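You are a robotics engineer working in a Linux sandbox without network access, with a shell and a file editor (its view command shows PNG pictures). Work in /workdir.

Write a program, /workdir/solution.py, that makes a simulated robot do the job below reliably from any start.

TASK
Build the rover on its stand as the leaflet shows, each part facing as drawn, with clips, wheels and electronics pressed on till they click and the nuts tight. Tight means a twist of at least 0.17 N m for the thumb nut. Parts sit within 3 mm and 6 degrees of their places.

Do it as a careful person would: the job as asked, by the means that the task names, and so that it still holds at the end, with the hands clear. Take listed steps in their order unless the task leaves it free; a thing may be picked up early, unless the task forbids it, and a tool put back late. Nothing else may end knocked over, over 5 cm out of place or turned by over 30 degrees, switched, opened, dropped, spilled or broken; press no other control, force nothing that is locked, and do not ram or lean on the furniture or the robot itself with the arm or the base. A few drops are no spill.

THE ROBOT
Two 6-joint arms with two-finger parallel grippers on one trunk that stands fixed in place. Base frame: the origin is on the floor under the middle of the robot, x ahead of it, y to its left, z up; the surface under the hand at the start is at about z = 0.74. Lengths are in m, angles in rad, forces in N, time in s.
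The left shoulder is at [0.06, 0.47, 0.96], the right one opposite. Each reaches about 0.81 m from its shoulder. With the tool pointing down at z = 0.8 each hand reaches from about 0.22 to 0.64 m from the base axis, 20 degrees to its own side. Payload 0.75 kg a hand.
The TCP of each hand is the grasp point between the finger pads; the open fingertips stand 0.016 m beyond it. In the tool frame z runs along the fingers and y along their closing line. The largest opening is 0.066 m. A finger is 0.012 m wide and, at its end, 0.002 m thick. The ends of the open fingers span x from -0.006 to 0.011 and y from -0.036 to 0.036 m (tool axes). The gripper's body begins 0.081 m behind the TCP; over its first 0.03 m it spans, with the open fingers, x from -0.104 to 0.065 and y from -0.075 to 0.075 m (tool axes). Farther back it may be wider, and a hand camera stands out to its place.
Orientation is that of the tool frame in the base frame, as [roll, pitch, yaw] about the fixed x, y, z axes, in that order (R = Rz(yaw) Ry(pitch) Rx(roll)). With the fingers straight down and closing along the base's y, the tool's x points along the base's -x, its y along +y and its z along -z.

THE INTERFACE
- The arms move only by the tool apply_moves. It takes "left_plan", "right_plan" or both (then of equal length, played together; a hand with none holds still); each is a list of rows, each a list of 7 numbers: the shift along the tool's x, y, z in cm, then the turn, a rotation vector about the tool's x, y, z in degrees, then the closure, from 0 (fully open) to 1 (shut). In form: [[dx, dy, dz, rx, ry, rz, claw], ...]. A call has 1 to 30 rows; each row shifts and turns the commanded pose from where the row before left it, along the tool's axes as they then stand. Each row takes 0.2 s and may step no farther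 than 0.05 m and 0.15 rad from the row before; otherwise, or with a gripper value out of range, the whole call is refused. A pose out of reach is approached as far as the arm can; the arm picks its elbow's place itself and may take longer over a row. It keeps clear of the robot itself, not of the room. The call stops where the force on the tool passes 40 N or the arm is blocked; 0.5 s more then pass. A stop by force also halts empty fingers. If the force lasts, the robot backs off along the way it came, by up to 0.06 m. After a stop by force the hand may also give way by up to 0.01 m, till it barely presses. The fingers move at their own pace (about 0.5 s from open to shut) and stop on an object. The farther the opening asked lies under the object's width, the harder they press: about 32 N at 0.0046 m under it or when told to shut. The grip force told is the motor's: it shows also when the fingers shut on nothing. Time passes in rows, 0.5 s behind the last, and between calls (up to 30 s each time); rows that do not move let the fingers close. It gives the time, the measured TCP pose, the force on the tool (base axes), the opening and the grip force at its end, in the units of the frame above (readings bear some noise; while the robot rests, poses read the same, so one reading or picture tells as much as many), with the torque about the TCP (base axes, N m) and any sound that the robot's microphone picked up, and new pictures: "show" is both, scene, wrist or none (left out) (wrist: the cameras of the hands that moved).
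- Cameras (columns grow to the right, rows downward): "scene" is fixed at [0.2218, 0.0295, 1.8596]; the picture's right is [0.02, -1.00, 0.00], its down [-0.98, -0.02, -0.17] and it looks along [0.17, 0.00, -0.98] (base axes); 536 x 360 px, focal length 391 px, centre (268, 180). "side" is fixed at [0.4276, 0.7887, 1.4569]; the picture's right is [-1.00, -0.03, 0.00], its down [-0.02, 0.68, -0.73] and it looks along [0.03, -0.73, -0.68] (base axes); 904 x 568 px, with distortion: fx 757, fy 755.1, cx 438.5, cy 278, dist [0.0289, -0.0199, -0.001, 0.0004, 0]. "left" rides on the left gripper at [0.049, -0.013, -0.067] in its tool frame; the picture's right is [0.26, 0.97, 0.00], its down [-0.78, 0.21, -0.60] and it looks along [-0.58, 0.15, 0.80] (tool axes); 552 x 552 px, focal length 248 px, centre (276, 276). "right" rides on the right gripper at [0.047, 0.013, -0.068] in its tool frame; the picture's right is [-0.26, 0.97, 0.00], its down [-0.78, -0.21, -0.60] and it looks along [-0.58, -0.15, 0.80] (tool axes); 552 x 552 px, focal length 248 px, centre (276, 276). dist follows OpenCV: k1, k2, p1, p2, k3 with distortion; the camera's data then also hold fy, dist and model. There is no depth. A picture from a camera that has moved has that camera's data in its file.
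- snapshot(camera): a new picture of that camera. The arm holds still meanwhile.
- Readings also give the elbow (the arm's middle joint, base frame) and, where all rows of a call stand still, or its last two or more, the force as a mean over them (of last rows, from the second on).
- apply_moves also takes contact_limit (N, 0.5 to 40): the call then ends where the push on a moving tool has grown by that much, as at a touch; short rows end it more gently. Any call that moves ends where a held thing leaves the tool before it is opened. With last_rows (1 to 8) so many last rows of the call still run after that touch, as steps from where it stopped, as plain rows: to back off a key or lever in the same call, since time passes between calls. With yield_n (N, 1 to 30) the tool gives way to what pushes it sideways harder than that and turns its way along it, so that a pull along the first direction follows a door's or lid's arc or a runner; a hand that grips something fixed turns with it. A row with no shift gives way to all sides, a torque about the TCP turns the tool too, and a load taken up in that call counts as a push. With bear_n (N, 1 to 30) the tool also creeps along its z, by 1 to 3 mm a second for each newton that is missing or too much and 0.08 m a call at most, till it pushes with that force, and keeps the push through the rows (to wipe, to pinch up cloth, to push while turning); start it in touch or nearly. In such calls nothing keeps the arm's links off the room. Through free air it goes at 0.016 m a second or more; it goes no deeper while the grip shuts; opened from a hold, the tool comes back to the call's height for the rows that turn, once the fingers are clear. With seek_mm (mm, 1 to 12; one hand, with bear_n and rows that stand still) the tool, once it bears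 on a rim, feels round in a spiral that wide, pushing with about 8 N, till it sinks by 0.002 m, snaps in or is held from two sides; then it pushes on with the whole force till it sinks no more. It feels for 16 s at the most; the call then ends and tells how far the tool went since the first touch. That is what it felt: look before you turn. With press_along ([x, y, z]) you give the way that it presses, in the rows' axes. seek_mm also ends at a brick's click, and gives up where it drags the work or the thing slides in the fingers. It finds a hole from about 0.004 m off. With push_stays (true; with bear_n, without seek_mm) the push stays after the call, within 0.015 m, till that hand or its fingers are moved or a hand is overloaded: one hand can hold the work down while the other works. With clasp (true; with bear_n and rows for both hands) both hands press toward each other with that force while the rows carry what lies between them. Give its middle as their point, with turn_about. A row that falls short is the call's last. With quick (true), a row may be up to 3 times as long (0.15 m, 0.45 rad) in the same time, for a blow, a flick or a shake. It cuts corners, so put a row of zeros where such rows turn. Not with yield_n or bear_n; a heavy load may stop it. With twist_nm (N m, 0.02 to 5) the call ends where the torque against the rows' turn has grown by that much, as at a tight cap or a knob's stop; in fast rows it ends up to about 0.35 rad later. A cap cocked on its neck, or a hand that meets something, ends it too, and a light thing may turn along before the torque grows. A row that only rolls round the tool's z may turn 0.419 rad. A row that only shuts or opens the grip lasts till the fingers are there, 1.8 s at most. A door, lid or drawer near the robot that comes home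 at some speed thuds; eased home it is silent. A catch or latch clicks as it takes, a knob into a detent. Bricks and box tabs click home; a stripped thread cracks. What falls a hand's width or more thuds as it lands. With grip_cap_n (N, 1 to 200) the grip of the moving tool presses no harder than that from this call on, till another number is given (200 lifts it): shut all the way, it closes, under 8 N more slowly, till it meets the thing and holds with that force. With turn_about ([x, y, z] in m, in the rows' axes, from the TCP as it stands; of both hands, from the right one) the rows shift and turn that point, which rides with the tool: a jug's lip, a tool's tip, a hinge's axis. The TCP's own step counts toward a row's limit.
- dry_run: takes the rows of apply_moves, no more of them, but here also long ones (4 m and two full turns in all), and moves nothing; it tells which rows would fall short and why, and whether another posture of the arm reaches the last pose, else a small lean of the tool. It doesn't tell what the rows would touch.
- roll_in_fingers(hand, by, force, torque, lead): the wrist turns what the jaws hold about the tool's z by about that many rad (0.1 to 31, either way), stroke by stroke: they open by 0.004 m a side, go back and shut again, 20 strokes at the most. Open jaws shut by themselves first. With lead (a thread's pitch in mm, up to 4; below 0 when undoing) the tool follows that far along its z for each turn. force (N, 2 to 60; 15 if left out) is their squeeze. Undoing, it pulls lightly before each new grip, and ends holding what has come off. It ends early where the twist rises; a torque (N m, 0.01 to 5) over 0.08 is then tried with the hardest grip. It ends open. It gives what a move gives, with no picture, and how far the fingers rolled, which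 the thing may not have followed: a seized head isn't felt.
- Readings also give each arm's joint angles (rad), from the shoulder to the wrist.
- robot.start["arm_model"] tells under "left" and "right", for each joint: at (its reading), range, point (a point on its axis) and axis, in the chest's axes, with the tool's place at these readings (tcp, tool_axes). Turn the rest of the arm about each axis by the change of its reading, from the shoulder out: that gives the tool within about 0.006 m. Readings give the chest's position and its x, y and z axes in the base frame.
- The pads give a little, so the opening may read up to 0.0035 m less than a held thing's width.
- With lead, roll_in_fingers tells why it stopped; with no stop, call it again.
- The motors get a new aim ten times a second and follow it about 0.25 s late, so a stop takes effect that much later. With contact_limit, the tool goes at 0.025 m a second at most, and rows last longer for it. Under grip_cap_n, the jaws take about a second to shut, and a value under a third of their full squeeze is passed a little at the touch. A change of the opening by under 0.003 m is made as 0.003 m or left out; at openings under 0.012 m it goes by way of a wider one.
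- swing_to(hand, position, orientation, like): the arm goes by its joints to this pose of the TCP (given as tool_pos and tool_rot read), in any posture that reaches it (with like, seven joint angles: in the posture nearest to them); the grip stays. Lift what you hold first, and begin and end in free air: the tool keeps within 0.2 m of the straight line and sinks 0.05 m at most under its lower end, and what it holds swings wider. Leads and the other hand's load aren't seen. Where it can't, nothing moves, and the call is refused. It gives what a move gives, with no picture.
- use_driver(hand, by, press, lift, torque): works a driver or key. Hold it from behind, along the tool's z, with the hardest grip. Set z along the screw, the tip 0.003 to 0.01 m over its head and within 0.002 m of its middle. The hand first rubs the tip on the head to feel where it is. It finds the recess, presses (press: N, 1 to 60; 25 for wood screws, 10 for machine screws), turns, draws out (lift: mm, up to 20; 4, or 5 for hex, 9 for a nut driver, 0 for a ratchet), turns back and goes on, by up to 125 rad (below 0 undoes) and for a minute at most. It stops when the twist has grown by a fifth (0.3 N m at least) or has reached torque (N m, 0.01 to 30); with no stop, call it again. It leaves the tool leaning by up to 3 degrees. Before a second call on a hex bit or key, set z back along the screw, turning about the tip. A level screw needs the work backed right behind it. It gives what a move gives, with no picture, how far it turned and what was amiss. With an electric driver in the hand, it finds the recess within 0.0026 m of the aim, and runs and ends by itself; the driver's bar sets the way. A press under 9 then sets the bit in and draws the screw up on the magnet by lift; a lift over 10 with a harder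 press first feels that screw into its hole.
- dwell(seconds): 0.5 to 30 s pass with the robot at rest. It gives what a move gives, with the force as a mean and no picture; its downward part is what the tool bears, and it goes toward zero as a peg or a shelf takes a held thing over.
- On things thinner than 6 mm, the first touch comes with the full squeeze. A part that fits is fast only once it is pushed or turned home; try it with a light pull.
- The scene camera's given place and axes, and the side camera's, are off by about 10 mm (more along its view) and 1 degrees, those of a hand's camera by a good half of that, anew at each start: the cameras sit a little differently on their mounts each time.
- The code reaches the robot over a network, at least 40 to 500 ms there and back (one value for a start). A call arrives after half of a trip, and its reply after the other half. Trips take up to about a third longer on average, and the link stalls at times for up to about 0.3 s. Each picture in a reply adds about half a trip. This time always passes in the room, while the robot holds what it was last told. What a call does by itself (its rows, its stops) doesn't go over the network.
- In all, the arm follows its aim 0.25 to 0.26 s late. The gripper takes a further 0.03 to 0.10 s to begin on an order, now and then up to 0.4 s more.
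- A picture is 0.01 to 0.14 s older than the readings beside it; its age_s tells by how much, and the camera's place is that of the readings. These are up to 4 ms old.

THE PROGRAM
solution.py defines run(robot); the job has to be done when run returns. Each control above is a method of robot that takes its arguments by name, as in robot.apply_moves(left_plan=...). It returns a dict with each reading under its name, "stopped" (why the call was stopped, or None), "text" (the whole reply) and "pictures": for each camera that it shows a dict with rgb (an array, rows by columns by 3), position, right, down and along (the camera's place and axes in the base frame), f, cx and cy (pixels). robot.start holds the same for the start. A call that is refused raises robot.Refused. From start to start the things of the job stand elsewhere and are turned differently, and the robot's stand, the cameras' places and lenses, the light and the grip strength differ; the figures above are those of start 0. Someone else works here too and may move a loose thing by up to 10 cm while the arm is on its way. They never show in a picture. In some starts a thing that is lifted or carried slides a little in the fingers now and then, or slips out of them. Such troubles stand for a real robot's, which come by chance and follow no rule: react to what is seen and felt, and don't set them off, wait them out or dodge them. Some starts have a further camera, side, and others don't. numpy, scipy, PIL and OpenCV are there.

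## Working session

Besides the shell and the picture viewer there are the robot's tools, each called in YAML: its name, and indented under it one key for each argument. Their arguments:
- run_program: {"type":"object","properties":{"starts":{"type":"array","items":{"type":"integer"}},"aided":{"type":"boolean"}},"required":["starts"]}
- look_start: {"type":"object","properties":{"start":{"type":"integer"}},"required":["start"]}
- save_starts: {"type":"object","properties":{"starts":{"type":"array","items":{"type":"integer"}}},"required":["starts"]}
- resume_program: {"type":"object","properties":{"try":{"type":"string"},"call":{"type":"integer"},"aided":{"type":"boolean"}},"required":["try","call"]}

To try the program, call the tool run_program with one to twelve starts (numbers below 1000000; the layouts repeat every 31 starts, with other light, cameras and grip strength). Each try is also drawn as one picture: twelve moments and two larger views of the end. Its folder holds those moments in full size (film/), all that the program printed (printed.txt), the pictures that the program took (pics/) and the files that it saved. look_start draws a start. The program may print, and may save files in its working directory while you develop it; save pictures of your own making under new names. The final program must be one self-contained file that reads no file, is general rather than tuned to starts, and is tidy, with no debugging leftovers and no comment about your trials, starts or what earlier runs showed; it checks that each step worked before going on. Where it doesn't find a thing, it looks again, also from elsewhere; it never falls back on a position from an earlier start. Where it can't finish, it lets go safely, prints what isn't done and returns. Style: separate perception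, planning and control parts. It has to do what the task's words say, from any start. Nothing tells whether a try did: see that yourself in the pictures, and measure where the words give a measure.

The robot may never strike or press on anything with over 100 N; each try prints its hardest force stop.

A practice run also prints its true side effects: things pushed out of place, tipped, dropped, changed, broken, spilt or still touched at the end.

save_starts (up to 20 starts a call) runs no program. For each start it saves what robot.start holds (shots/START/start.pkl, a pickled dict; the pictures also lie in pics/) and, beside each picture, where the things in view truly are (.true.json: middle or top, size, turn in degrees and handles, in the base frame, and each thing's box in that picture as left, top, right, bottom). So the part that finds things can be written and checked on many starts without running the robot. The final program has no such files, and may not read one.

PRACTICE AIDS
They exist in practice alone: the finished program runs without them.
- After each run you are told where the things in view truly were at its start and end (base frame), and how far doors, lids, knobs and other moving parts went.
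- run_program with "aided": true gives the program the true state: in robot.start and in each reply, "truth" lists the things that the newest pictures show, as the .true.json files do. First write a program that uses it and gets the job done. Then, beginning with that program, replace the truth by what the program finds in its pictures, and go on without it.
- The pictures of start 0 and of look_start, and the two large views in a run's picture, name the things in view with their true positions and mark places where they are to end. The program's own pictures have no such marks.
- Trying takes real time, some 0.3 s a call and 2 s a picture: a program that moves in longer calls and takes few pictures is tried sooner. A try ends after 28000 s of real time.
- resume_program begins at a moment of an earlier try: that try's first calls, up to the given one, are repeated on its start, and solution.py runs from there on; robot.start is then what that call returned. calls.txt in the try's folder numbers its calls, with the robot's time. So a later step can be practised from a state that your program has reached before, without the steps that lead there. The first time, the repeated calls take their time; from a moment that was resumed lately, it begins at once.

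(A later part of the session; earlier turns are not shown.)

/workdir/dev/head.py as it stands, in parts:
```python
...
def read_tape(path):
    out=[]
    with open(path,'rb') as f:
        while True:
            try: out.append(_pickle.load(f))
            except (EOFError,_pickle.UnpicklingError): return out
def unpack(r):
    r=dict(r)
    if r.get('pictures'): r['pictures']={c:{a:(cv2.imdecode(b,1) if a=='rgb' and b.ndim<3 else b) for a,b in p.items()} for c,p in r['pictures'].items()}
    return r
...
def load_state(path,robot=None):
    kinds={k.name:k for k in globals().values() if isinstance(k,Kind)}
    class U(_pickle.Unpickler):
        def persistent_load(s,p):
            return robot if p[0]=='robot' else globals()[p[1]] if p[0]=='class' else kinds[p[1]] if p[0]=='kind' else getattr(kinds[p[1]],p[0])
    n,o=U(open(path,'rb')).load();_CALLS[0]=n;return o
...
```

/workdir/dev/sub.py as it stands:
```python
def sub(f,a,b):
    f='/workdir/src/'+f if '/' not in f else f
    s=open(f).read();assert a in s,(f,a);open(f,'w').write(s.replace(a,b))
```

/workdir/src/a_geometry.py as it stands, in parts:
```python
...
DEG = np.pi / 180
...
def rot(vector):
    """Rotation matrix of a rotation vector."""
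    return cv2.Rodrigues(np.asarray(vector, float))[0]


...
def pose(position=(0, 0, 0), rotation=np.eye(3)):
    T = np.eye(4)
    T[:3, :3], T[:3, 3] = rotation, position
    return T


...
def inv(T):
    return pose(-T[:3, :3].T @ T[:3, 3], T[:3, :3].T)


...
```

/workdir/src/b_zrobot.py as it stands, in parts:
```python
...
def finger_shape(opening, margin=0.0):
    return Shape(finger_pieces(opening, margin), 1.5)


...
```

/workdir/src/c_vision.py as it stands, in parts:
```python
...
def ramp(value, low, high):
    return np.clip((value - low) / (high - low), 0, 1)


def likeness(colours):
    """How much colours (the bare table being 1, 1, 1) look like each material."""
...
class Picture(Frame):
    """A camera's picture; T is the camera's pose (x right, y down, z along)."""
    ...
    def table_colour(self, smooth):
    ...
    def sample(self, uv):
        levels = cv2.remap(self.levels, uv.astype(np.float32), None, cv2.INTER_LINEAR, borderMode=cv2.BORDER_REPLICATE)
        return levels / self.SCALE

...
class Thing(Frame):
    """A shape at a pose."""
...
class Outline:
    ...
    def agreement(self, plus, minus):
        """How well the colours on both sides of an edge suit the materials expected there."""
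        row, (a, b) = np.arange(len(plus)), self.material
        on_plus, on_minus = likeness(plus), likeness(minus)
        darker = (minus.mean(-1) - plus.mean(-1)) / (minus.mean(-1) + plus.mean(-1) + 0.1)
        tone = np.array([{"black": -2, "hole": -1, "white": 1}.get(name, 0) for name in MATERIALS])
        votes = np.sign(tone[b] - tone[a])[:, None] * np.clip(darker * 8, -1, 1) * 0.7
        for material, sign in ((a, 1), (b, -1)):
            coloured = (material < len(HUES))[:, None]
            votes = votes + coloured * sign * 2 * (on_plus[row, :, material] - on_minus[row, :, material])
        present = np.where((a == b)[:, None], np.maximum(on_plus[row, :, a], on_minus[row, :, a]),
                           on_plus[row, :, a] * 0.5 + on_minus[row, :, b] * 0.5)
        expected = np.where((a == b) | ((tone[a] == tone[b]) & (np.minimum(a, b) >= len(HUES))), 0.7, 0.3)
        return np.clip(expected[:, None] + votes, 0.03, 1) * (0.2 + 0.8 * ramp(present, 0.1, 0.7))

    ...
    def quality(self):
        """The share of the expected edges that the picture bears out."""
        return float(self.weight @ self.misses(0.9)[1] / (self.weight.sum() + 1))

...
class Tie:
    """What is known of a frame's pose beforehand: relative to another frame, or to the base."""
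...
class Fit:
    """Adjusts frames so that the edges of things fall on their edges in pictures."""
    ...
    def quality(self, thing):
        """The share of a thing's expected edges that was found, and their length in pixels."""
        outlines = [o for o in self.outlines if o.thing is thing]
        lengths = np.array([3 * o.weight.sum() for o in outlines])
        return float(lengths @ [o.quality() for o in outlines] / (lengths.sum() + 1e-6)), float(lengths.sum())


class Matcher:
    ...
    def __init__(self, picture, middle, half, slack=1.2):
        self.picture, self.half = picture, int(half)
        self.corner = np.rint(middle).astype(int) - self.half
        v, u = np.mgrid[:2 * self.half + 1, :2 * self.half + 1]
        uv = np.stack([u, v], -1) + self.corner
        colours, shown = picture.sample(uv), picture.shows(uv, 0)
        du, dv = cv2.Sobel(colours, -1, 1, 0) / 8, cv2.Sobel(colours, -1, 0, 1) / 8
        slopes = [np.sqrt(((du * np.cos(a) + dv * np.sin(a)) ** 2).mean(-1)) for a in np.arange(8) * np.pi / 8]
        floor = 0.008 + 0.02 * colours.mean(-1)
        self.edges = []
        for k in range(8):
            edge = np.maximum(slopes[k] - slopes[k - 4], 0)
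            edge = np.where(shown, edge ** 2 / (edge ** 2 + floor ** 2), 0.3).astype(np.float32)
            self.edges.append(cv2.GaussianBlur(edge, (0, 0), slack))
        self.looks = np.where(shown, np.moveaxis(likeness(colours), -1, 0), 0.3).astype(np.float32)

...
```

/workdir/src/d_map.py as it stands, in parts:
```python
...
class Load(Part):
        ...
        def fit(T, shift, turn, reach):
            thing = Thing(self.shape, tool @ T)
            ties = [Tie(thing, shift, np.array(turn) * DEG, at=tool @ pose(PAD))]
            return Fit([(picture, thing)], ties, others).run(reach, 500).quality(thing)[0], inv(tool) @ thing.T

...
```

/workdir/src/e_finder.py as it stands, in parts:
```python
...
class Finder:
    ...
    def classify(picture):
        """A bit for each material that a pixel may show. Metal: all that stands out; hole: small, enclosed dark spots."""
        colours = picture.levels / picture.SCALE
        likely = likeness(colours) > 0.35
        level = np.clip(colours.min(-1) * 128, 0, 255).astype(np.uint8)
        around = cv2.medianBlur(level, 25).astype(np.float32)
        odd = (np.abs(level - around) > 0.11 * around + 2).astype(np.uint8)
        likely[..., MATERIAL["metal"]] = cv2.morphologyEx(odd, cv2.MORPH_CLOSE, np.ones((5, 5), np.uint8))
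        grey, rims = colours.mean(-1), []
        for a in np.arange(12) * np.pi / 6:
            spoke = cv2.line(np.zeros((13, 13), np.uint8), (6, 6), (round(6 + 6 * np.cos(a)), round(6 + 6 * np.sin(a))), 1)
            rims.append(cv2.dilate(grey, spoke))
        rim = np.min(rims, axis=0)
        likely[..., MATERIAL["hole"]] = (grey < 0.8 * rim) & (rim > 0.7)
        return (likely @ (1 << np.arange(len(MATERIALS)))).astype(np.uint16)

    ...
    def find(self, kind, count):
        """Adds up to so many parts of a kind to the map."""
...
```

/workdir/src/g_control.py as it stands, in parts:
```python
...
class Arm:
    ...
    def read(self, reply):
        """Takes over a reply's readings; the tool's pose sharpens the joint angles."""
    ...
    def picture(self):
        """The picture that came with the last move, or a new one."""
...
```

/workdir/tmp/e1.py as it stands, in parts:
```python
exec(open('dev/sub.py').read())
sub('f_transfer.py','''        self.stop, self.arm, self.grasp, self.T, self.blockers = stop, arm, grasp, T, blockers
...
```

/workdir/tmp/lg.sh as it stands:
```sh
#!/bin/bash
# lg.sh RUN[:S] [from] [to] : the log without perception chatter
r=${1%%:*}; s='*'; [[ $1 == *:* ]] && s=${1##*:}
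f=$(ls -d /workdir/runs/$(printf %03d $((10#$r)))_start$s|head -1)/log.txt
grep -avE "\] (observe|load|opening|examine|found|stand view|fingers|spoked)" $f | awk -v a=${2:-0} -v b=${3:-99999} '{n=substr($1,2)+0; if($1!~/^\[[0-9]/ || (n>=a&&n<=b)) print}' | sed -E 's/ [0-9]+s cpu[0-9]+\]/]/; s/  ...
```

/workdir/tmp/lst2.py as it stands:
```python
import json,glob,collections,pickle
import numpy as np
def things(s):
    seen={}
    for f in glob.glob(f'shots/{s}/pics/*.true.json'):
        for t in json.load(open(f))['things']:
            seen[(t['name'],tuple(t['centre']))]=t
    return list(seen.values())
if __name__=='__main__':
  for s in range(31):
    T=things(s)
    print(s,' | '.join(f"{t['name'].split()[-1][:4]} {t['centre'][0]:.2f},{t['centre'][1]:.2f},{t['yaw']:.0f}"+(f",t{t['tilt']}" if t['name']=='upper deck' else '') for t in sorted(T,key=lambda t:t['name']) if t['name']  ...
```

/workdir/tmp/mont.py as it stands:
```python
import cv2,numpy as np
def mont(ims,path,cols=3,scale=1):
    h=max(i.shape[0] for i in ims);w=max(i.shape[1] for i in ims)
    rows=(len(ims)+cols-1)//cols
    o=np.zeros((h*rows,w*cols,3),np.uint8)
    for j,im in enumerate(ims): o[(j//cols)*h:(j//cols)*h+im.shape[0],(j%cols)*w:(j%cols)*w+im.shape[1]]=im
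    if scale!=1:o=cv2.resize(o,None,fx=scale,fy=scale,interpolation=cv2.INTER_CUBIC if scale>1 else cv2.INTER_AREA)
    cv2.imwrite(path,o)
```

```bash
cd /workdir; echo 49; tmp/lg.sh 38:49 55 125 | grep -av "before\|at grasp" | cut -c1-170; grep -a "found" runs/038_start49/log.txt | awk '{n=substr($1,2)+0; if(n>60&&n<130) print}' | cut -c1-100; echo 45; tmp/lg.sh 38:45 556 600 | cut -c1-170;  grep -a "found\|examine" runs/038_start45/log.txt | awk '{n=substr($1,2)+0; if(n>550&&n<630) print}' | cut -c1-100
```

```text
49
[58] pinpoint motor 0.89 1.3
[58] checkpoint 0
[58] plan battery 6.3 | l w38 [522. 121. 740.] tilt 5 | l w38 [305. 200. 740.] tilt 5 | l w38 [305. 200. 740.] tilt 10 | l w38 [387. 49. 784.] tilt 10 
[61] pinpoint battery 0.84 0.7
[66] settle 0.69 [ 0.05 1.57 0.16 -0.45 -0.08 -0.24] pinch at [ 2.89 0.27 11.88]
[68] STOPPED left stopped in row 5 (left hand): the held thing left the tool; the commanded pose is now the measured one
[68] TROUBLE the arm was stopped on its way
[77] plan sensor 14.5 | r w42 [541. -83. 753.] tilt 35 | r w42 [358. -72. 766.] tilt 44 | r w42 [358. -72. 766.] tilt 36 | r w42 [341. -90. 752.] tilt 39 | r w42 [342. -9
[81] pinpoint sensor 0.81 1.0
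[86] settle 0.78 [ 1.18 -0.29 -0.11 0.07 0.87 0.19] pinch at [ 3.64 -0.44 12.09]
[94] pinpoint sensor 0.82 2.6
[94] checkpoint 0
[94] plan clip 9.6 | r w27 [539. -18. 748.] tilt 30 | r w27 [ 495. -345. 748.] tilt 30 | r w27 [ 495. -345. 748.] tilt 45 | r w27 [447. 11. 802.] tilt 45 
[96] pinpoint clip 0.9 0.8
[101] settle 0.74 [ 0.43 -0.49 -0.04 -0.06 -0.17 0.22] pinch at [ 3.5 -0.49 11.15]
[109] pinpoint clip 0.86 0.2
[109] checkpoint 0
[109] plan battery 6.3 | l w38 [513. 126. 740.] tilt 5 | l w38 [305. 200. 740.] tilt 5 | l w38 [305. 200. 740.] tilt 10 | l w38 [387. 49. 784.] tilt 10 
[113] pinpoint battery 0.86 0.5
[118] settle 0.75 [-0.02 -0.04 0.15 0.09 0.2 -0.01] pinch at [ 2.92 0.16 12.04]
[119] STOPPED left stopped in row 10 (left hand): the held thing left the tool; the commanded pose is now the measured one
[119] TROUBLE the arm was stopped
[77 272s cpu59] found battery 0.79 [513.13 126.64 750.24]
[128 412s cpu68] found battery 0.8 [512.38 128.04 750.09]
45
[556] STOPPED right stopped in row 7 (right hand): the held thing left the tool; the commanded pose is now the measured one
[556] TROUBLE the arm was stopped on its way
[590] plan upper deck 3.2 | r w44 [ 426. -238. 756.] tilt 5 | r w44 [422. -51. 830.] tilt 6 
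[595] pinpoint upper deck 0.83 1.2
[599] at grasp [ 0.65 0.35 -0.16]
[600] settle 0.69 [-0.72 -0.25 0.14 -0.05 0.1 0.1 ] pinch at [ 2.44 -0.01 12.1 ]
[565 1419s cpu176] examine upper deck [ 387.68 -228.27  765.  ] 4 [0.26 0.21 0.16]
[565 1419s cpu179] examine upper deck [ 435.45 -167.83  765.  ] 4 [0.14 0.11 0.12]
[565 1419s cpu180] examine upper deck [ 552.69 -136.32  765.  ] 2 [0.07 0.07 0.05]
[565 1419s cpu181] examine upper deck [ 832.14 -447.36  765.  ] 1 [0.15 0.13 0.09]
[565 1419s cpu183] examine upper deck [ 335.1 -215.6  765. ] 3 [0.16 0.14 0.12]
[565 1419s cpu184] examine upper deck [351.25 -81.04 765.  ] 1 [0.07 0.07 0.06]
[565 1419s cpu187] examine upper deck [ 403.15 -299.33  765.  ] 3 [0.19 0.13 0.08]
[590 1497s cpu195] examine upper deck [ 390.67 -229.86  765.  ] 5 [0.68 0.33]
[590 1497s cpu195] found upper deck 0.68 [ 426.53 -238.33  767.8 ]
```

```bash
cd /workdir; echo 51; tmp/lg.sh 38:51 505 540 | cut -c1-170; echo; tmp/lg.sh 38:51 822 856 | cut -c1-170; echo 35; tmp/lg.sh 38:35 824 850 | cut -c1-170
```

```text
51
[506] pinpoint thumb nut 0.6 0.5
[510] at grasp [ 0.31 0.55 -0.81]
[511] settle 0.77 [-0.83 -0.27 0.05 1.26 0.18 -2.9 ] pinch at [ 2.54 0.08 12.72]
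[517] before [ -0.31 -0.31 -19.46] [-0.12 0.15 -0.24]
[518] LOAD UNSEEN
[518] probe [0. 0. 0.] 0.0 [ -1.17 -0.88 -11.39] [11.38] [3.3 3.03 3.88]
[519] LOAD UNSEEN
[521] TROUBLE the thumb nut has slipped
[531] checkpoint 13
[531] plan thumb nut 4.0 | r w24 [ 333. -286. 740.] tilt 20 | r w24 [499. 5. 830.] tilt 20 
[533] pinpoint thumb nut 0.56 0.5
[537] at grasp [-1.01 -0.26 -0.35]
[538] settle 0.66 [ 0.01 -0.34 0.28 1.5 0.08 -4.02] pinch at [ 3.97 -0.03 12.99]

[822] misfit thumb nut 3 0.68 [-0.83 0.86 0.12 0.92 1.43 0.01]
[822] checkpoint 15
[822] plan thumb nut 4.6 | r w24 [ 704. -269. 739.] tilt 30 | r w24 [354. 10. 830.] tilt 30 
[825] pinpoint thumb nut 0.45 0.5
[829] at grasp [-0.57 0.28 -0. ]
[830] settle 0.65 [-0.26 -0.16 0.39 -0.7 -0.38 1.03] pinch at [ 2.53 -0.08 11.97]
[833] LOAD UNSEEN
[835] LOAD UNSEEN
[837] TROUBLE the thumb nut has slipped
[847] checkpoint 15
[847] plan thumb nut 3.6 | r w24 [ 603. -211. 740.] tilt 10 | r w24 [354. 10. 830.] tilt 10 
[849] pinpoint thumb nut 0.87 0.4
[853] at grasp [-0.12 0.2 -0.05]
[854] settle 0.81 [-0.01 0.18 0.37 -0.06 -0.02 0.36] pinch at [ 3.02 -0.19 12.39]
35
[824] turn 39.1 False 0 8 [-1.34 0.72 2.39] 22.4 []
[828] regrip [ 0.36 -0.04 0.56]
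[830] STOPPED right stopped in row 7 (right hand): the torque grew by the amount asked; the commanded pose is now the measured one
[831] turn 39.8 True 1 5 [ 0.33 -0.77 0.57] 22.5 []
[835] regrip [ -4.87 -4.32 -10.8 ]
[836] TROUBLE the thumb nut is not properly between the fingers
[840] stroke 1.13 ('right', 12, 25)
[847] regrip [-0.23 0.1 -0.56]
[849] STOPPED right stopped in row 3 (right hand): the torque grew by the amount asked; the commanded pose is now the measured one
[850] turn 39.8 True 1 0 [ 0.24 0.07 -1.89] 22.4 []
```

```bash
cd /workdir; python3 tmp/lk.py 38:51 515,518,519,831,833,835 "(176,150,376,350,2.2,3)"; grep -a "load thumb" runs/038_start51/log.txt | awk '{n=substr($1,2)+0; if((n>510&&n<522)||(n>829&&n<838)) print}' | cut -c1-170;  grep -a "load thumb" runs/038_start{35,45,51}/log.txt | awk '{printf "%s ",$7}'
```

```text
[512 1417s cpu148] load thumb nut 0.74 [-0.05 -0.02  0.15  0.04  0.03 -0.06] free [-0.06 -0.15  0.41  0.64  0.46 -0.37] 0.75
[513 1422s cpu148] load thumb nut 0.43 [-0.2   0.02  0.04  0.02  0.02 -0.03] free [-0.71 -0.09  0.44  0.33 -1.41 -0.3 ] 0.44
[515 1426s cpu149] load thumb nut 0.24 [-0.21  0.    0.03  0.01  0.04 -0.02] free [ -2.91  -0.18  -1.79   1.21 -15.85  -0.33] 0.26
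[518 1431s cpu149] load thumb nut 0.11 [-0.1   0.07 -0.03  0.01  0.01  0.  ] free [ -4.51   0.03  -0.85   0.15 -19.32  -0.15] 0.16
[519 1434s cpu149] load thumb nut 0.13 [-0.18  0.   -0.01  0.    0.03 -0.01] free [-2.51 -0.34  0.25  0.43 -9.54 -0.33] 0.19
[831 2244s cpu169] load thumb nut 0.55 [-0.09 -0.    0.13 -0.04 -0.03  0.07] free [-0.3  -0.08  0.34 -0.31 -0.57  0.83] 0.59
[833 2255s cpu170] load thumb nut 0.17 [-0.02  0.09  0.02  0.01 -0.    0.01] free [-0.88 -0.04 -0.39  0.26 -4.51  0.5 ] 0.21
[835 2258s cpu170] load thumb nut 0.13 [-0.03  0.06  0.03  0.01 -0.01  0.01] free [-1.05 -0.14 -0.22  0.34 -5.43  0.45] 0.19
0.81 0.81 0.81 0.79 0.79 0.56 0.35 0.3 0.39 0.49 0.73 0.75 0.75 0.77 0.73 0.71 0.73 0.78 0.86 0.83 0.83 0.81 0.72 0.82 0.83 0.67 0.68 0.64 0.7 0.69 0.8 0.83 0.84 0.82 0.78 0.73 0.57 0.55 0.74 0.65 0.74 0.43 0.24 0.11 0.13 0.64 0.39 0.23 0.29 0.11 0.77 0.72 0.71 0.76 0.72 0.72 0.76 0.75 0.55 0.17 0.13 0.73 0.75 0.73 0.72 0.74 0.74 0.8 0.78 0.79 0.77 0.78 0.72 0.67 
```

View /workdir/tmp/a.png

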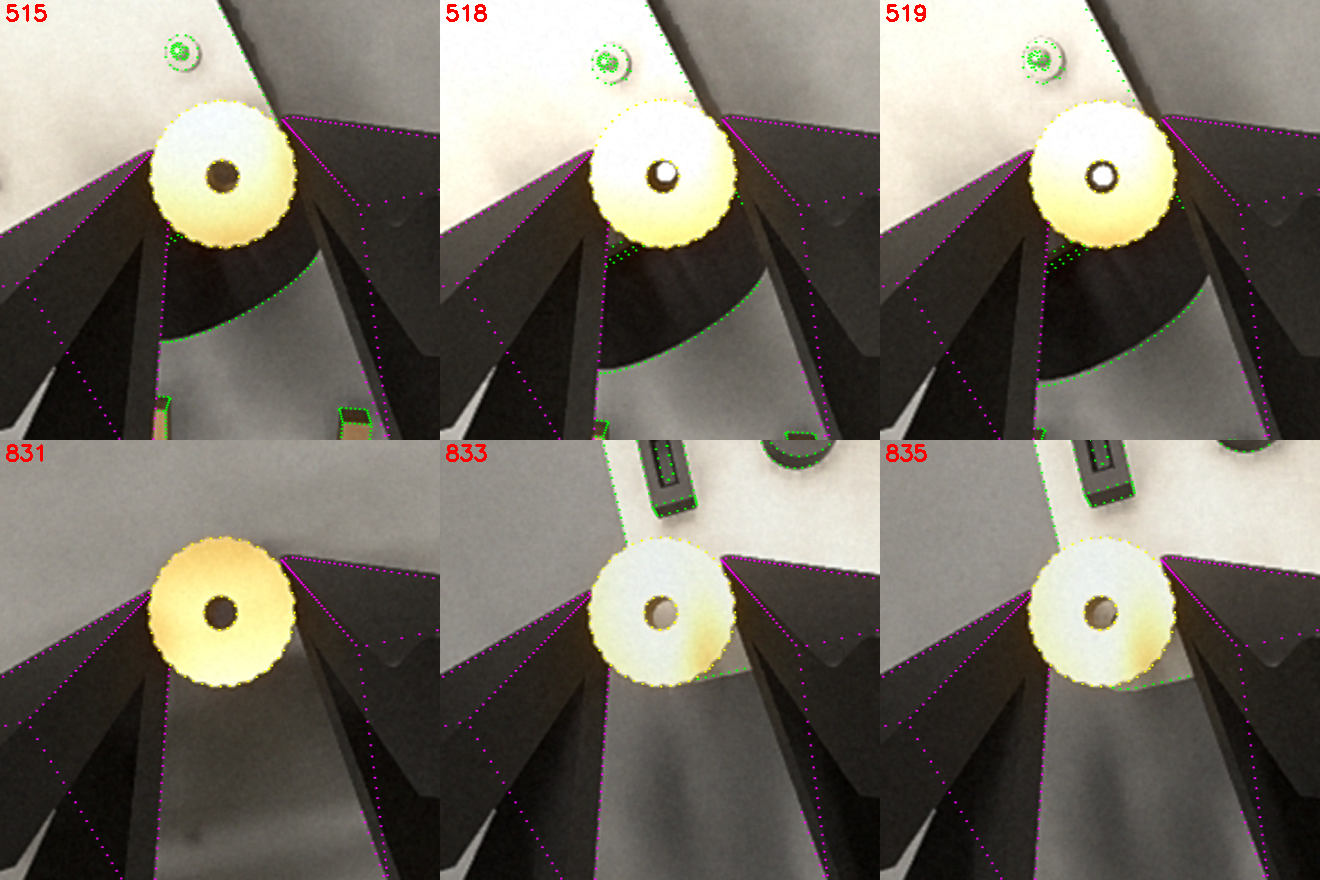

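```bash
cd /workdir; sed -n 1,150p src/c_vision.py; python3 - <<'E'
exec(open('/workdir/dev/lib.py').read())
tape={t[0]:t for t in read_tape('/workdir/runs/038_start51/tape.pkl')}
for c in (515,518,831,833):
    d=list(unpack(tape[c][3])['pictures'].values())[0];p=Picture(d)
    for uv in ((277,205),(260,225),(295,235),(277,252),(215,175)):
        print(c,uv,d['rgb'][uv[1],uv[0]],p.sample(np.array([[uv]],float))[0,0],end=' | ')
    print()
E
```

```text
# ======================================================================================
# Perception: pictures, and models fitted to them
# ======================================================================================

MATERIALS = ["blue", "green", "red", "yellow", "brass", "wood", "orange", "black", "white", "metal", "hole", "other"]
MATERIAL = {name: number for number, name in enumerate(MATERIALS)}
UNKNOWN = MATERIAL["other"]
# hue and its spread in degrees, and the saturations between which the colour becomes certain
HUES = {"blue": (222, 16, 0.06, 0.22), "green": (142, 22, 0.05, 0.18), "red": (0, 10, 0.12, 0.3),
        "yellow": (50, 7, 0.12, 0.4), "brass": (43, 8, 0.08, 0.25), "wood": (31, 7, 0.1, 0.25),
        "orange": (22, 8, 0.3, 0.5)}


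def ramp(value, low, high):
    return np.clip((value - low) / (high - low), 0, 1)


def likeness(colours):
    """How much colours (the bare table being 1, 1, 1) look like each material."""
    r, g, b = np.moveaxis(colours, -1, 0)
    x, y, level = r - (g + b) / 2, (g - b) * 0.866, colours.max(-1)
    hue, saturation = np.arctan2(y, x), np.hypot(x, y) / (level + 0.15)
    grey = 1 - ramp(saturation, 0.12, 0.25)
    table = {name: np.exp(-0.5 * (wrap(hue - centre * DEG) / (spread * DEG)) ** 2) * ramp(saturation, low, high)
             for name, (centre, spread, low, high) in HUES.items()}
    table["brass"] = np.maximum(table["brass"], ramp(colours.min(-1), 1.05, 1.3))
    table["black"] = grey * (1 - ramp(level, 0.4, 0.7))
    table["white"] = grey * ramp(level, 0.55, 1.05)
    table["metal"] = grey * ramp(level, 0.1, 0.3)
    table["hole"] = table["other"] = np.ones_like(level)
    return np.stack([table[name] for name in MATERIALS], -1).astype(np.float32)


class Frame:
    """A pose that a fit may adjust."""

    def __init__(self, T):
        self.T = np.array(T, float)


class Picture(Frame):
    """A camera's picture; T is the camera's pose (x right, y down, z along)."""

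    SCALE = np.float32(8192)

    def __init__(self, data):
        super().__init__(pose(np.array(data["position"]) * 1000,
                              orthonormal(np.array([data["right"], data["down"], data["along"]]).T)))
        self.f, self.centre = float(data["f"]), np.array([data["cx"], data["cy"]]) - 0.5
        rgb = np.ascontiguousarray(data["rgb"])
        if data.get("dist") is not None:
            lens = np.array([[self.f, 0, self.centre[0]], [0, data.get("fy", self.f), self.centre[1]], [0, 0, 1]])
            plain = lens.copy()
            plain[1, 1] = self.f
            rgb = cv2.undistort(rgb, lens, np.array(data["dist"], float), None, plain)
        self.rgb = rgb  #D
        self.size, self.hidden, self.riders = np.array(rgb.shape[1::-1]), np.zeros(rgb.shape[:2], np.uint8), []
        smooth = cv2.GaussianBlur(rgb.astype(np.float32), (0, 0), 0.6)
        self.levels = (smooth / self.table_colour(smooth) * self.SCALE).astype(np.uint16)

    def table_colour(self, smooth):
        v, u = np.mgrid[4:self.size[1]:8, 4:self.size[0]:8]
        uv = np.c_[u.ravel(), v.ravel()]
        colours, spot = smooth[uv[:, 1], uv[:, 0]] + 1, self.on_level(uv, TABLE_Z)
        usable = (np.ptp(colours, axis=1) < 0.3 * colours.max(1)) & (colours.mean(1) > 70)
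        central = usable & (np.abs(spot[:, 0] - 480) < 260) & (np.abs(spot[:, 1]) < 600)
        colours = colours[central if central.sum() > 150 else usable]
        if len(colours) < 20:
            return np.full(3, 170, np.float32)
        level = colours.mean(1)
        return (np.median(colours / level[:, None], axis=0) * np.percentile(level, 65)).astype(np.float32)

    def project(self, points):
        local = apply(inv(self.T), points)
        return local[..., :2] / np.maximum(local[..., 2:], 1e-3) * self.f + self.centre

    def rays(self, uv):
        flat = (np.asarray(uv, float) - self.centre) / self.f
        return unit(np.concatenate([flat, np.ones_like(flat[..., :1])], -1)) @ self.T[:3, :3].T

    def on_level(self, uv, z):
        rays = self.rays(uv)
        return self.T[:3, 3] + rays * ((z - self.T[2, 3]) / np.minimum(rays[..., 2], -1e-3))[..., None]

    def shows(self, uv, margin=2):
        inside = ((uv > margin) & (uv < self.size - 1 - margin)).all(-1)
        u, v = np.moveaxis(np.clip(np.rint(uv), 0, self.size - 1).astype(int), -1, 0)
        return inside & (self.hidden[v, u] == 0)

    def sample(self, uv):
        levels = cv2.remap(self.levels, uv.astype(np.float32), None, cv2.INTER_LINEAR, borderMode=cv2.BORDER_REPLICATE)
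        return levels / self.SCALE

    def cover(self, things, margin):
        """The pixels that things cover, widened by a margin."""
        mask = np.zeros_like(self.hidden)
        for thing in things:
            for solid in thing.shape.solids:
                corners = apply(thing.T, solid.corners)
                uv = self.project(corners[(corners - self.T[:3, 3]) @ self.T[:3, 2] > 2])
                if len(uv) > 2:
                    cv2.fillConvexPoly(mask, cv2.convexHull(np.clip(np.rint(uv), -9999, 9999).astype(np.int32)), 1)
        return cv2.dilate(mask, cv2.getStructuringElement(cv2.MORPH_ELLIPSE, (2 * margin + 1,) * 2))

    def share_seen(self, thing):
        """How much of a thing lies in the picture and outside its hidden parts."""
        points = apply(thing.T, thing.shape.points[::max(1, len(thing.shape.points) // 40)])
        return float((self.shows(self.project(points)) & ((points - self.T[:3, 3]) @ self.T[:3, 2] > 15)).mean())


class Thing(Frame):
    """A shape at a pose."""

    def __init__(self, shape, T, part=None):
        super().__init__(T)
        self.shape, self.part = shape, part


def cast(things, origin, rays):
    """First hits of unit rays: distance, thing, solid, material and normal."""
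    distance, normal = np.full(len(rays), np.inf), np.zeros((len(rays), 3))
    which, solid, material = np.full(len(rays), -1), np.full(len(rays), -1), np.full(len(rays), UNKNOWN)
    for number, thing in enumerate(things):
        to = apply(thing.T, thing.shape.centre) - origin
        ahead = rays @ to
        index = np.flatnonzero(to @ to - thing.shape.radius ** 2 < ahead * np.abs(ahead))
        if len(index):
            d, owner, n = thing.shape.cast(apply(inv(thing.T), origin), rays[index] @ thing.T[:3, :3])
            hit = d < distance[index]
            index, owner = index[hit], owner[hit]
            distance[index], which[index], solid[index] = d[hit], number, owner
            material[index] = np.array([MATERIAL[s.material] for s in thing.shape.solids])[owner]
            normal[index] = n[hit] @ thing.T[:3, :3].T
    return distance, which, solid, material, normal


class Outline:
    """The edges of one thing that a picture should show, and where they are found in it."""

    def __init__(self, picture, thing, others=(), most=900):
        self.picture, self.thing = picture, thing
        shape, eye = thing.shape, picture.T[:3, 3]
        to_eye = apply(inv(thing.T), eye) - shape.points
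        front1, front2 = (shape.n1 * to_eye).sum(1) > 0, (shape.n2 * to_eye).sum(1) > 0
        index = np.flatnonzero((front1 != front2) | (front1 & shape.sharp))
        points = apply(thing.T, shape.points[index])
        index = index[picture.shows(picture.project(points)) & ((points - eye) @ picture.T[:3, 2] > 15)]
        thinning = max(1.0, len(index) / (2 * most))
        index = index[np.arange(0, len(index) - 0.5, thinning).astype(int)]
        points = apply(thing.T, shape.points[index])
515 (277, 205) [250 255 255] [1.16 1.22 1.28] | 515 (260, 225) [243 246 230] [1.14 1.19 1.17] | 515 (295, 235) [248 251 191] [1.16 1.2  0.97] | 515 (277, 252) [244 229 147] [1.14 1.1  0.75] | 515 (215, 175) [242 239 226] [1.13 1.14 1.14] | 
518 (277, 205) [255 255 255] [1.07 1.1  1.16] | 518 (260, 225) [255 255 255] [1.07 1.1  1.16] | 518 (295, 235) [251 253 224] [1.06 1.1  1.02] | 518 (277, 252) [255 255 177] [1.07 1.1  0.81] | 518 (215, 175) [255 255 255] [1.07 1.1  1.16] | 
831 (277, 205) [253 222 128] [1.6  1.45 0.88] | 831 (260, 225) [254 250 167] [1.61 1.64 1.16] | 831 (295, 235) [254 251 168] [1.61 1.64 1.16] | 831 (277, 252) [255 255 197] [1.61 1.67 1.36] | 831 (215, 175) [152 146 139] [0.98 0.97 0.97] | 
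833 (277, 205) [235 238 235] [1.07 1.11 1.15] | 833 (260, 225) [237 241 227] [1.07 1.11 1.1 ] | 833 (295, 235) [239 236 165] [1.08 1.09 0.8 ] | 833 (277, 252) [237 242 227] [1.07 1.12 1.1 ] | 833 (215, 175) [148 143 137] [0.67 0.67 0.67] | 
```

```bash
cd /workdir; python3 - <<'E'
exec(open('dev/sub.py').read())
sub('src/c_vision.py','''def likeness(colours):
    """How much colours (the bare table being 1, 1, 1) look like each material."""''','''def likeness(colours, glare):
    """How much colours (the bare table being 1, 1, 1) look like each material. Brass may shine up to the glare."""''')
sub('src/c_vision.py','''    table["brass"] = np.maximum(table["brass"], ramp(colours.min(-1), 1.05, 1.3))
''','''    shine = np.maximum(ramp(colours.min(-1), 1.05, 1.3), ramp(np.minimum(r / glare[0], g / glare[1]), 0.9, 0.96))
    table["brass"] = np.maximum(table["brass"], shine)
''')
sub('src/c_vision.py','''        self.levels = (smooth / self.table_colour(smooth) * self.SCALE).astype(np.uint16)
''','''        table = self.table_colour(smooth)
        self.levels = (smooth / table * self.SCALE).astype(np.uint16)
        self.glare = np.maximum(np.percentile(smooth[::3, ::3], 99.8, axis=(0, 1)), 232) / table
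''')
sub('src/c_vision.py','''on_plus, on_minus = likeness(plus), likeness(minus)''','''on_plus, on_minus = likeness(plus, self.picture.glare), likeness(minus, self.picture.glare)''')
sub('src/c_vision.py','''np.moveaxis(likeness(colours), -1, 0)''','''np.moveaxis(likeness(colours, picture.glare), -1, 0)''')
sub('src/e_finder.py','''likeness(colours) > 0.35''','''likeness(colours, picture.glare) > 0.35''')
E
cat > tmp/d2.py <<'E'
exec(open('/workdir/dev/lib.py').read())
run='/workdir/runs/038_start51'
tape={t[0]:t for t in read_tape(run+'/tape.pkl')}
for c in (512,513,515,518,519,831,833,835):
    T,ff,cen,hand,op,mount,things,held=load_state(f'{run}/looks/{c}.pkl');p=Picture(list(unpack(tape[c][3])['pictures'].values())[0]);p.T=T
    p.riders=[Thing(finger_shape(op,0.7),inv(mount))]
    th=things[-1];fit=Fit([(p,th)],[Tie(th,0.3,0.4*DEG)],things[:-1]).run(3,500);print(c,np.round(fit.quality(th),2),p.glare)
E
python3 tmp/d2.py; sed -n '829,837p' runs/038_start35/calls.txt | cut -c1-200; python3 - <<'E'
exec(open('/workdir/dev/lib.py').read())
tape={t[0]:t for t in read_tape('/workdir/runs/038_start35/tape.pkl')}
for c in range(826,838):
    n,name,k,r=tape[c];print(c,name,len(k.get('right_plan',[])),np.round(np.sum(k.get('right_plan',[[0]*7]),0)[:6],2),np.array(r['right_tool_pos'])*1000,r['right_ft_force'],r['right_width'],str(r['stopped'])[:40])
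E
```

```text
512 [  0.83 228.39] [1.46 1.5  1.53]
513 [  0.59 228.38] [1.21 1.26 1.3 ]
515 [  0.64 228.39] [1.16 1.21 1.23]
518 [  0.6  228.41] [1.07 1.1  1.16]
519 [  0.65 228.39] [1.1  1.13 1.19]
831 [  0.79 224.28] [1.62 1.66 1.6 ]
833 [  0.69 224.3 ] [1.09 1.11 1.13]
835 [  0.66 224.3 ] [1.11 1.13 1.14]
829 2158.3 s apply_moves
830 2160.9 s apply_moves
831 2162.1 s apply_moves
832 2163.9 s apply_moves
833 2166.8 s apply_moves
834 2168.6 s apply_moves
835 2170.6 s apply_moves
836 2172.0 s apply_moves
837 2173.2 s apply_moves
826 apply_moves 14 [ -0.68  -0.3   -1.22 -33.35   0.24 -55.96] [500.8 -14.3 859.6] [-16.5, -11.9, -0.2] 0.0322 None
827 apply_moves 4 [ 0.53  0.06  0.79 -0.21  0.15  0.19] [499.3 -14.3 852.6] [3.9, 3.1, 2.7] 0.0322 None
828 apply_moves 3 [ 0.18 -0.04  0.29  0.07  0.05  0.06] [499.5 -14.5 849. ] [-4.1, -3.3, 3.2] 0.0322 None
829 apply_moves 2 [0. 0. 0. 0. 0. 0.] [499.8 -14.4 848.9] [-8.4, -7.6, 3.8] 0.0224 None
830 apply_moves 9 [-0.17  0.07  0.1  34.11  0.15 55.53] [497.2 -13.9 847.2] [-11.4, -9.9, -1.4] 0.0225 stopped in row 7 (right hand): the torqu
831 apply_moves 2 [-1.29 -0.07 -1.43  0.37 -1.89 -0.23] [497.5 -14.  847.2] [0.6, 0.9, -6.2] 0.0225 None
832 apply_moves 2 [0. 0. 0. 0. 0. 0.] [497.1 -14.4 847.4] [-7.0, -6.1, -1.0] 0.0325 None
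833 apply_moves 10 [ -0.25  -0.31  -0.46 -20.33   0.5  -34.15] [506.2 -11.8 874.1] [-15.5, -12.4, -0.5] 0.0325 None
834 apply_moves 4 [ 0.36  0.27  0.9  -0.44  0.2  -0.02] [505.7 -11.9 868.6] [3.1, 0.8, 3.2] 0.0325 None
835 apply_moves 6 [ 0.81  0.38  1.17 -0.87  0.44  0.35] [504.  -10.5 860. ] [7.0, 4.6, 7.6] 0.0324 None
836 apply_moves 2 [0. 0. 0. 0. 0. 0.] [498.2  -6.3 859.1] [-11.2, -9.6, 5.1] 0.0035 None
837 apply_moves 2 [-2.23 -0.43 -2.32  2.22 -2.15 -1.76] [499.5  -8.6 860. ] [3.5, 3.2, -5.8] 0.0034 None
```

```bash
cd /workdir; python3 - <<'E'
exec(open('/workdir/dev/lib.py').read())
for s in (35,45,51):
  tape={t[0]:t for t in read_tape(f'/workdir/runs/038_start{s}/tape.pkl')}
  for c,(n,name,k,r) in tape.items():
    if 'torque grew' in str(r.get('stopped')):
        h='right' if 'right_plan' in k else 'left'
        P=lambda j:np.array(tape[c+j][3][h+'_tool_pos'])*1000
        print(s,c,h[0],str(r['stopped'])[15:17],[round(P(j)[2]-P(0)[2],1) for j in (-1,1,2,3,4,5)],np.round(r[h+'_ft_force'],0),round(r['time_s']-tape[c-1][3]['time_s'],1), r['text'][:200].replace('\n',' ') if c==830 else '')
E
```

```text
35 572 r 8  [np.float64(1.7), np.float64(0.1), np.float64(0.4), np.float64(22.3), np.float64(17.3), np.float64(6.5)] [-10.  -8.  -3.] 4.3 
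35 579 r 3  [np.float64(-0.3), np.float64(1.8), np.float64(2.1), np.float64(5.6), np.float64(-0.2), np.float64(-4.6)] [-13. -10.  -4.] 1.6 
35 586 r 3  [np.float64(-1.7), np.float64(4.5), np.float64(5.3), np.float64(31.3), np.float64(32.1), np.float64(32.7)] [-14.  -9.  -1.] 1.4 
35 830 r 7  [np.float64(1.7), np.float64(0.0), np.float64(0.2), np.float64(26.9), np.float64(21.4), np.float64(12.8)] [-11. -10.  -1.] 2.6 time_s: 2160.9 left_tool_pos: [0.253, 0.5409, 1.0119] left_tool_rot: [-3.141, 0.014, -2.859] left_ft_force: [0.1, 0.2, -0.5] left_torque: [-0.04, 0.0, 0.0] left_width: 0.0227 left_gripper_force: 0.1 l
35 849 r 3  [np.float64(-1.1), np.float64(0.0), np.float64(0.3), np.float64(14.1), np.float64(9.6), np.float64(3.2)] [-17. -13.  -2.] 1.3 
35 862 r 3  [np.float64(-0.5), np.float64(-0.2), np.float64(0.2), np.float64(30.9), np.float64(31.7), np.float64(32.2)] [-14. -11.  -2.] 1.2 
35 977 r 3  [np.float64(0.2), np.float64(0.0), np.float64(0.0), np.float64(22.7), np.float64(15.9), np.float64(7.0)] [1. 2. 0.] 1.3 
35 984 r 4  [np.float64(0.0), np.float64(0.1), np.float64(0.2), np.float64(4.8), np.float64(0.4), np.float64(-3.7)] [ 1.  2. -0.] 1.9 
35 991 r 3  [np.float64(0.7), np.float64(0.0), np.float64(0.1), np.float64(28.3), np.float64(28.9), np.float64(29.5)] [1. 2. 1.] 1.3 
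35 1109 r 25 [np.float64(0.2), np.float64(0.0), np.float64(0.1), np.float64(23.2), np.float64(17.0), np.float64(6.2)] [-0.  0. -0.] 6.2 
35 1116 r 3  [np.float64(0.1), np.float64(0.3), np.float64(0.4), np.float64(7.5), np.float64(0.8), np.float64(-3.3)] [2. 3. 1.] 1.7 
35 1123 r 3  [np.float64(0.3), np.float64(0.1), np.float64(0.2), np.float64(28.7), np.float64(29.6), np.float64(30.2)] [ 3.  3. -0.] 1.3 
45 737 r 4  [np.float64(-0.2), np.float64(0.7), np.float64(2.6), np.float64(25.2), np.float64(20.2), np.float64(4.8)] [-13. -10.  -2.] 1.6 
45 744 r 4  [np.float64(0.5), np.float64(0.5), np.float64(1.4), np.float64(9.6), np.float64(-0.9), np.float64(-0.7)] [-7. -5. -2.] 2.0 
45 751 r 3  [np.float64(-0.3), np.float64(4.6), np.float64(7.6), np.float64(36.3), np.float64(36.4), np.float64(36.8)] [-14. -11.  -4.] 1.3 
45 912 r 5  [np.float64(0.3), np.float64(2.3), np.float64(4.3), np.float64(21.3), np.float64(17.4), np.float64(3.5)] [-8. -7. -1.] 2.3 
45 925 r 3  [np.float64(-0.9), np.float64(4.6), np.float64(6.7), np.float64(32.3), np.float64(33.2), np.float64(35.6)] [-12.  -9.  -2.] 1.5 
45 1016 r 25 [np.float64(0.4), np.float64(0.2), np.float64(1.1), np.float64(19.1), np.float64(13.0), np.float64(3.1)] [-1. -2. -1.] 8.1 
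45 1023 r 4  [np.float64(0.1), np.float64(0.1), np.float64(1.4), np.float64(8.1), np.float64(2.6), np.float64(-2.1)] [-1. -1.  0.] 2.0 
45 1030 r 3  [np.float64(0.4), np.float64(0.1), np.float64(1.2), np.float64(28.8), np.float64(29.3), np.float64(29.9)] [-1. -1. -1.] 1.0 
51 684 r 6  [np.float64(1.7), np.float64(2.2), np.float64(3.4), np.float64(25.2), np.float64(18.7), np.float64(-1.0)] [-10.  -7.  -2.] 2.6 
51 697 r 6  [np.float64(1.0), np.float64(3.1), np.float64(5.0), np.float64(32.1), np.float64(33.6), np.float64(34.8)] [-11.  -8.  -0.] 2.4 
51 802 l 12 [np.float64(0.6), np.float64(0.1), np.float64(2.1), np.float64(22.7), np.float64(17.0), np.float64(2.9)] [-3.  3. -0.] 5.6 
51 815 l 3  [np.float64(-0.2), np.float64(1.3), np.float64(4.1), np.float64(31.7), np.float64(31.8), np.float64(33.8)] [ 0. -1. -0.] 1.4 
51 951 l 25 [np.float64(0.9), np.float64(0.1), np.float64(3.4), np.float64(21.9), np.float64(16.6), np.float64(4.7)] [-1.  0. -0.] 7.1 
51 964 l 4  [np.float64(0.9), np.float64(1.0), np.float64(1.7), np.float64(27.1), np.float64(27.7), np.float64(28.6)] [1. 1. 0.] 1.9 
51 1068 l 26 [np.float64(0.5), np.float64(0.6), np.float64(1.7), np.float64(16.6), np.float64(11.0), np.float64(2.0)] [ 2. -2.  1.] 7.2 
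51 1081 l 3  [np.float64(0.6), np.float64(0.6), np.float64(1.6), np.float64(28.0), np.float64(28.9), np.float64(29.3)] [ 0. -0.  0.] 1.5 
```

```bash
cd /workdir; cat > tmp/d3.py <<'E'
exec(open('/workdir/dev/lib.py').read())
s,h,a,b=35,'right',600,866
tape=read_tape(f'/workdir/runs/038_start{s}/tape.pkl')
def meas(r): return pose(np.array(r[h+'_tool_pos'])*1000,Rotation.from_euler('xyz',r[h+'_tool_rot']).as_matrix())
T=meas(tape[0][3]);out=[]
for n,name,k,r in tape[1:]:
    if name=='swing_to' and k['hand']==h: T=pose(np.array(k['position'])*1000,Rotation.from_euler('xyz',k['orientation']).as_matrix())
    if name=='apply_moves' and h+'_plan' in k:
        for row in k[h+'_plan']: T=T@pose(np.array(row[:3])*10,rot(np.array(row[3:6])*DEG))
        if r['stopped']: T=meas(r);out.append(f'{n}:STOP')
        if a<=n<=b and k[h+'_plan'][0][6]==1 and len(k[h+'_plan'])==2: out.append(f'{n}:{(T-meas(r))[:3,3].round(0)}')
print(' '.join(out))
E
python3 tmp/d3.py; python3 - <<'E'
exec(open('/workdir/dev/lib.py').read())
tape={t[0]:t for t in read_tape('/workdir/runs/038_start35/tape.pkl')}
t=tape[830][3]['text'];print(t[t.find('chest axes'):][:900])
E
```

```text
572:STOP 579:STOP 586:STOP 600:[3. 4. 5.] 609:[ 3.  3. 19.] 619:[ 0.  3. 10.] 625:[ 3.  5. 11.] 631:[2. 2. 9.] 637:[ 3.  2. 10.] 643:[ 3.  4. 27.] 649:[ 1.  5. 12.] 655:[1. 3. 7.] 661:[3. 1. 9.] 667:[-0.  4.  7.] 673:[2. 1. 7.] 679:[0. 3. 7.] 685:[-1.  3.  6.] 691:[ 3.  2. 10.] 697:[3. 1. 8.] 703:[3. 2. 8.] 709:[ 3.  5. 29.] 715:[3. 1. 8.] 721:[ 1.  3. 10.] 727:[3. 1. 9.] 733:[1. 4. 9.] 739:[ 1.  4. 10.] 745:[ 3.  6. 29.] 751:[ 4.  3. 25.] 757:[ 4.  2. 11.] 763:[3. 3. 9.] 769:[0. 3. 8.] 775:[ 0.  4. 11.] 781:[2. 1. 9.] 787:[0. 3. 7.] 793:[0. 4. 8.] 799:[0. 3. 8.] 805:[2. 0. 7.] 811:[ 4.  2. 11.] 817:[3. 1. 8.] 823:[1.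 4. 8.] 829:[3. 2. 8.] 830:STOP 831:[ 3.  3. 19.] 836:[ -2.  -6. -12.] 837:[ 2.  5. 18.] 848:[1. 1. 6.] 849:STOP 850:[ 3.  3. 19.] 855:[-2.  1. -3.] 861:[-1. -3. -8.] 862:STOP 863:[ 3.  3. 19.] 977:STOP 984:STOP 991:STOP 1109:STOP 1116:STOP 1123:STOP
chest axes: [[1.0, 0.0, 0.0], [0.0, 1.0, 0.0], [0.0, 0.0, 1.0]]
stopped in row 7 (right hand): the torque grew by the amount asked; the commanded pose is now the measured one
```

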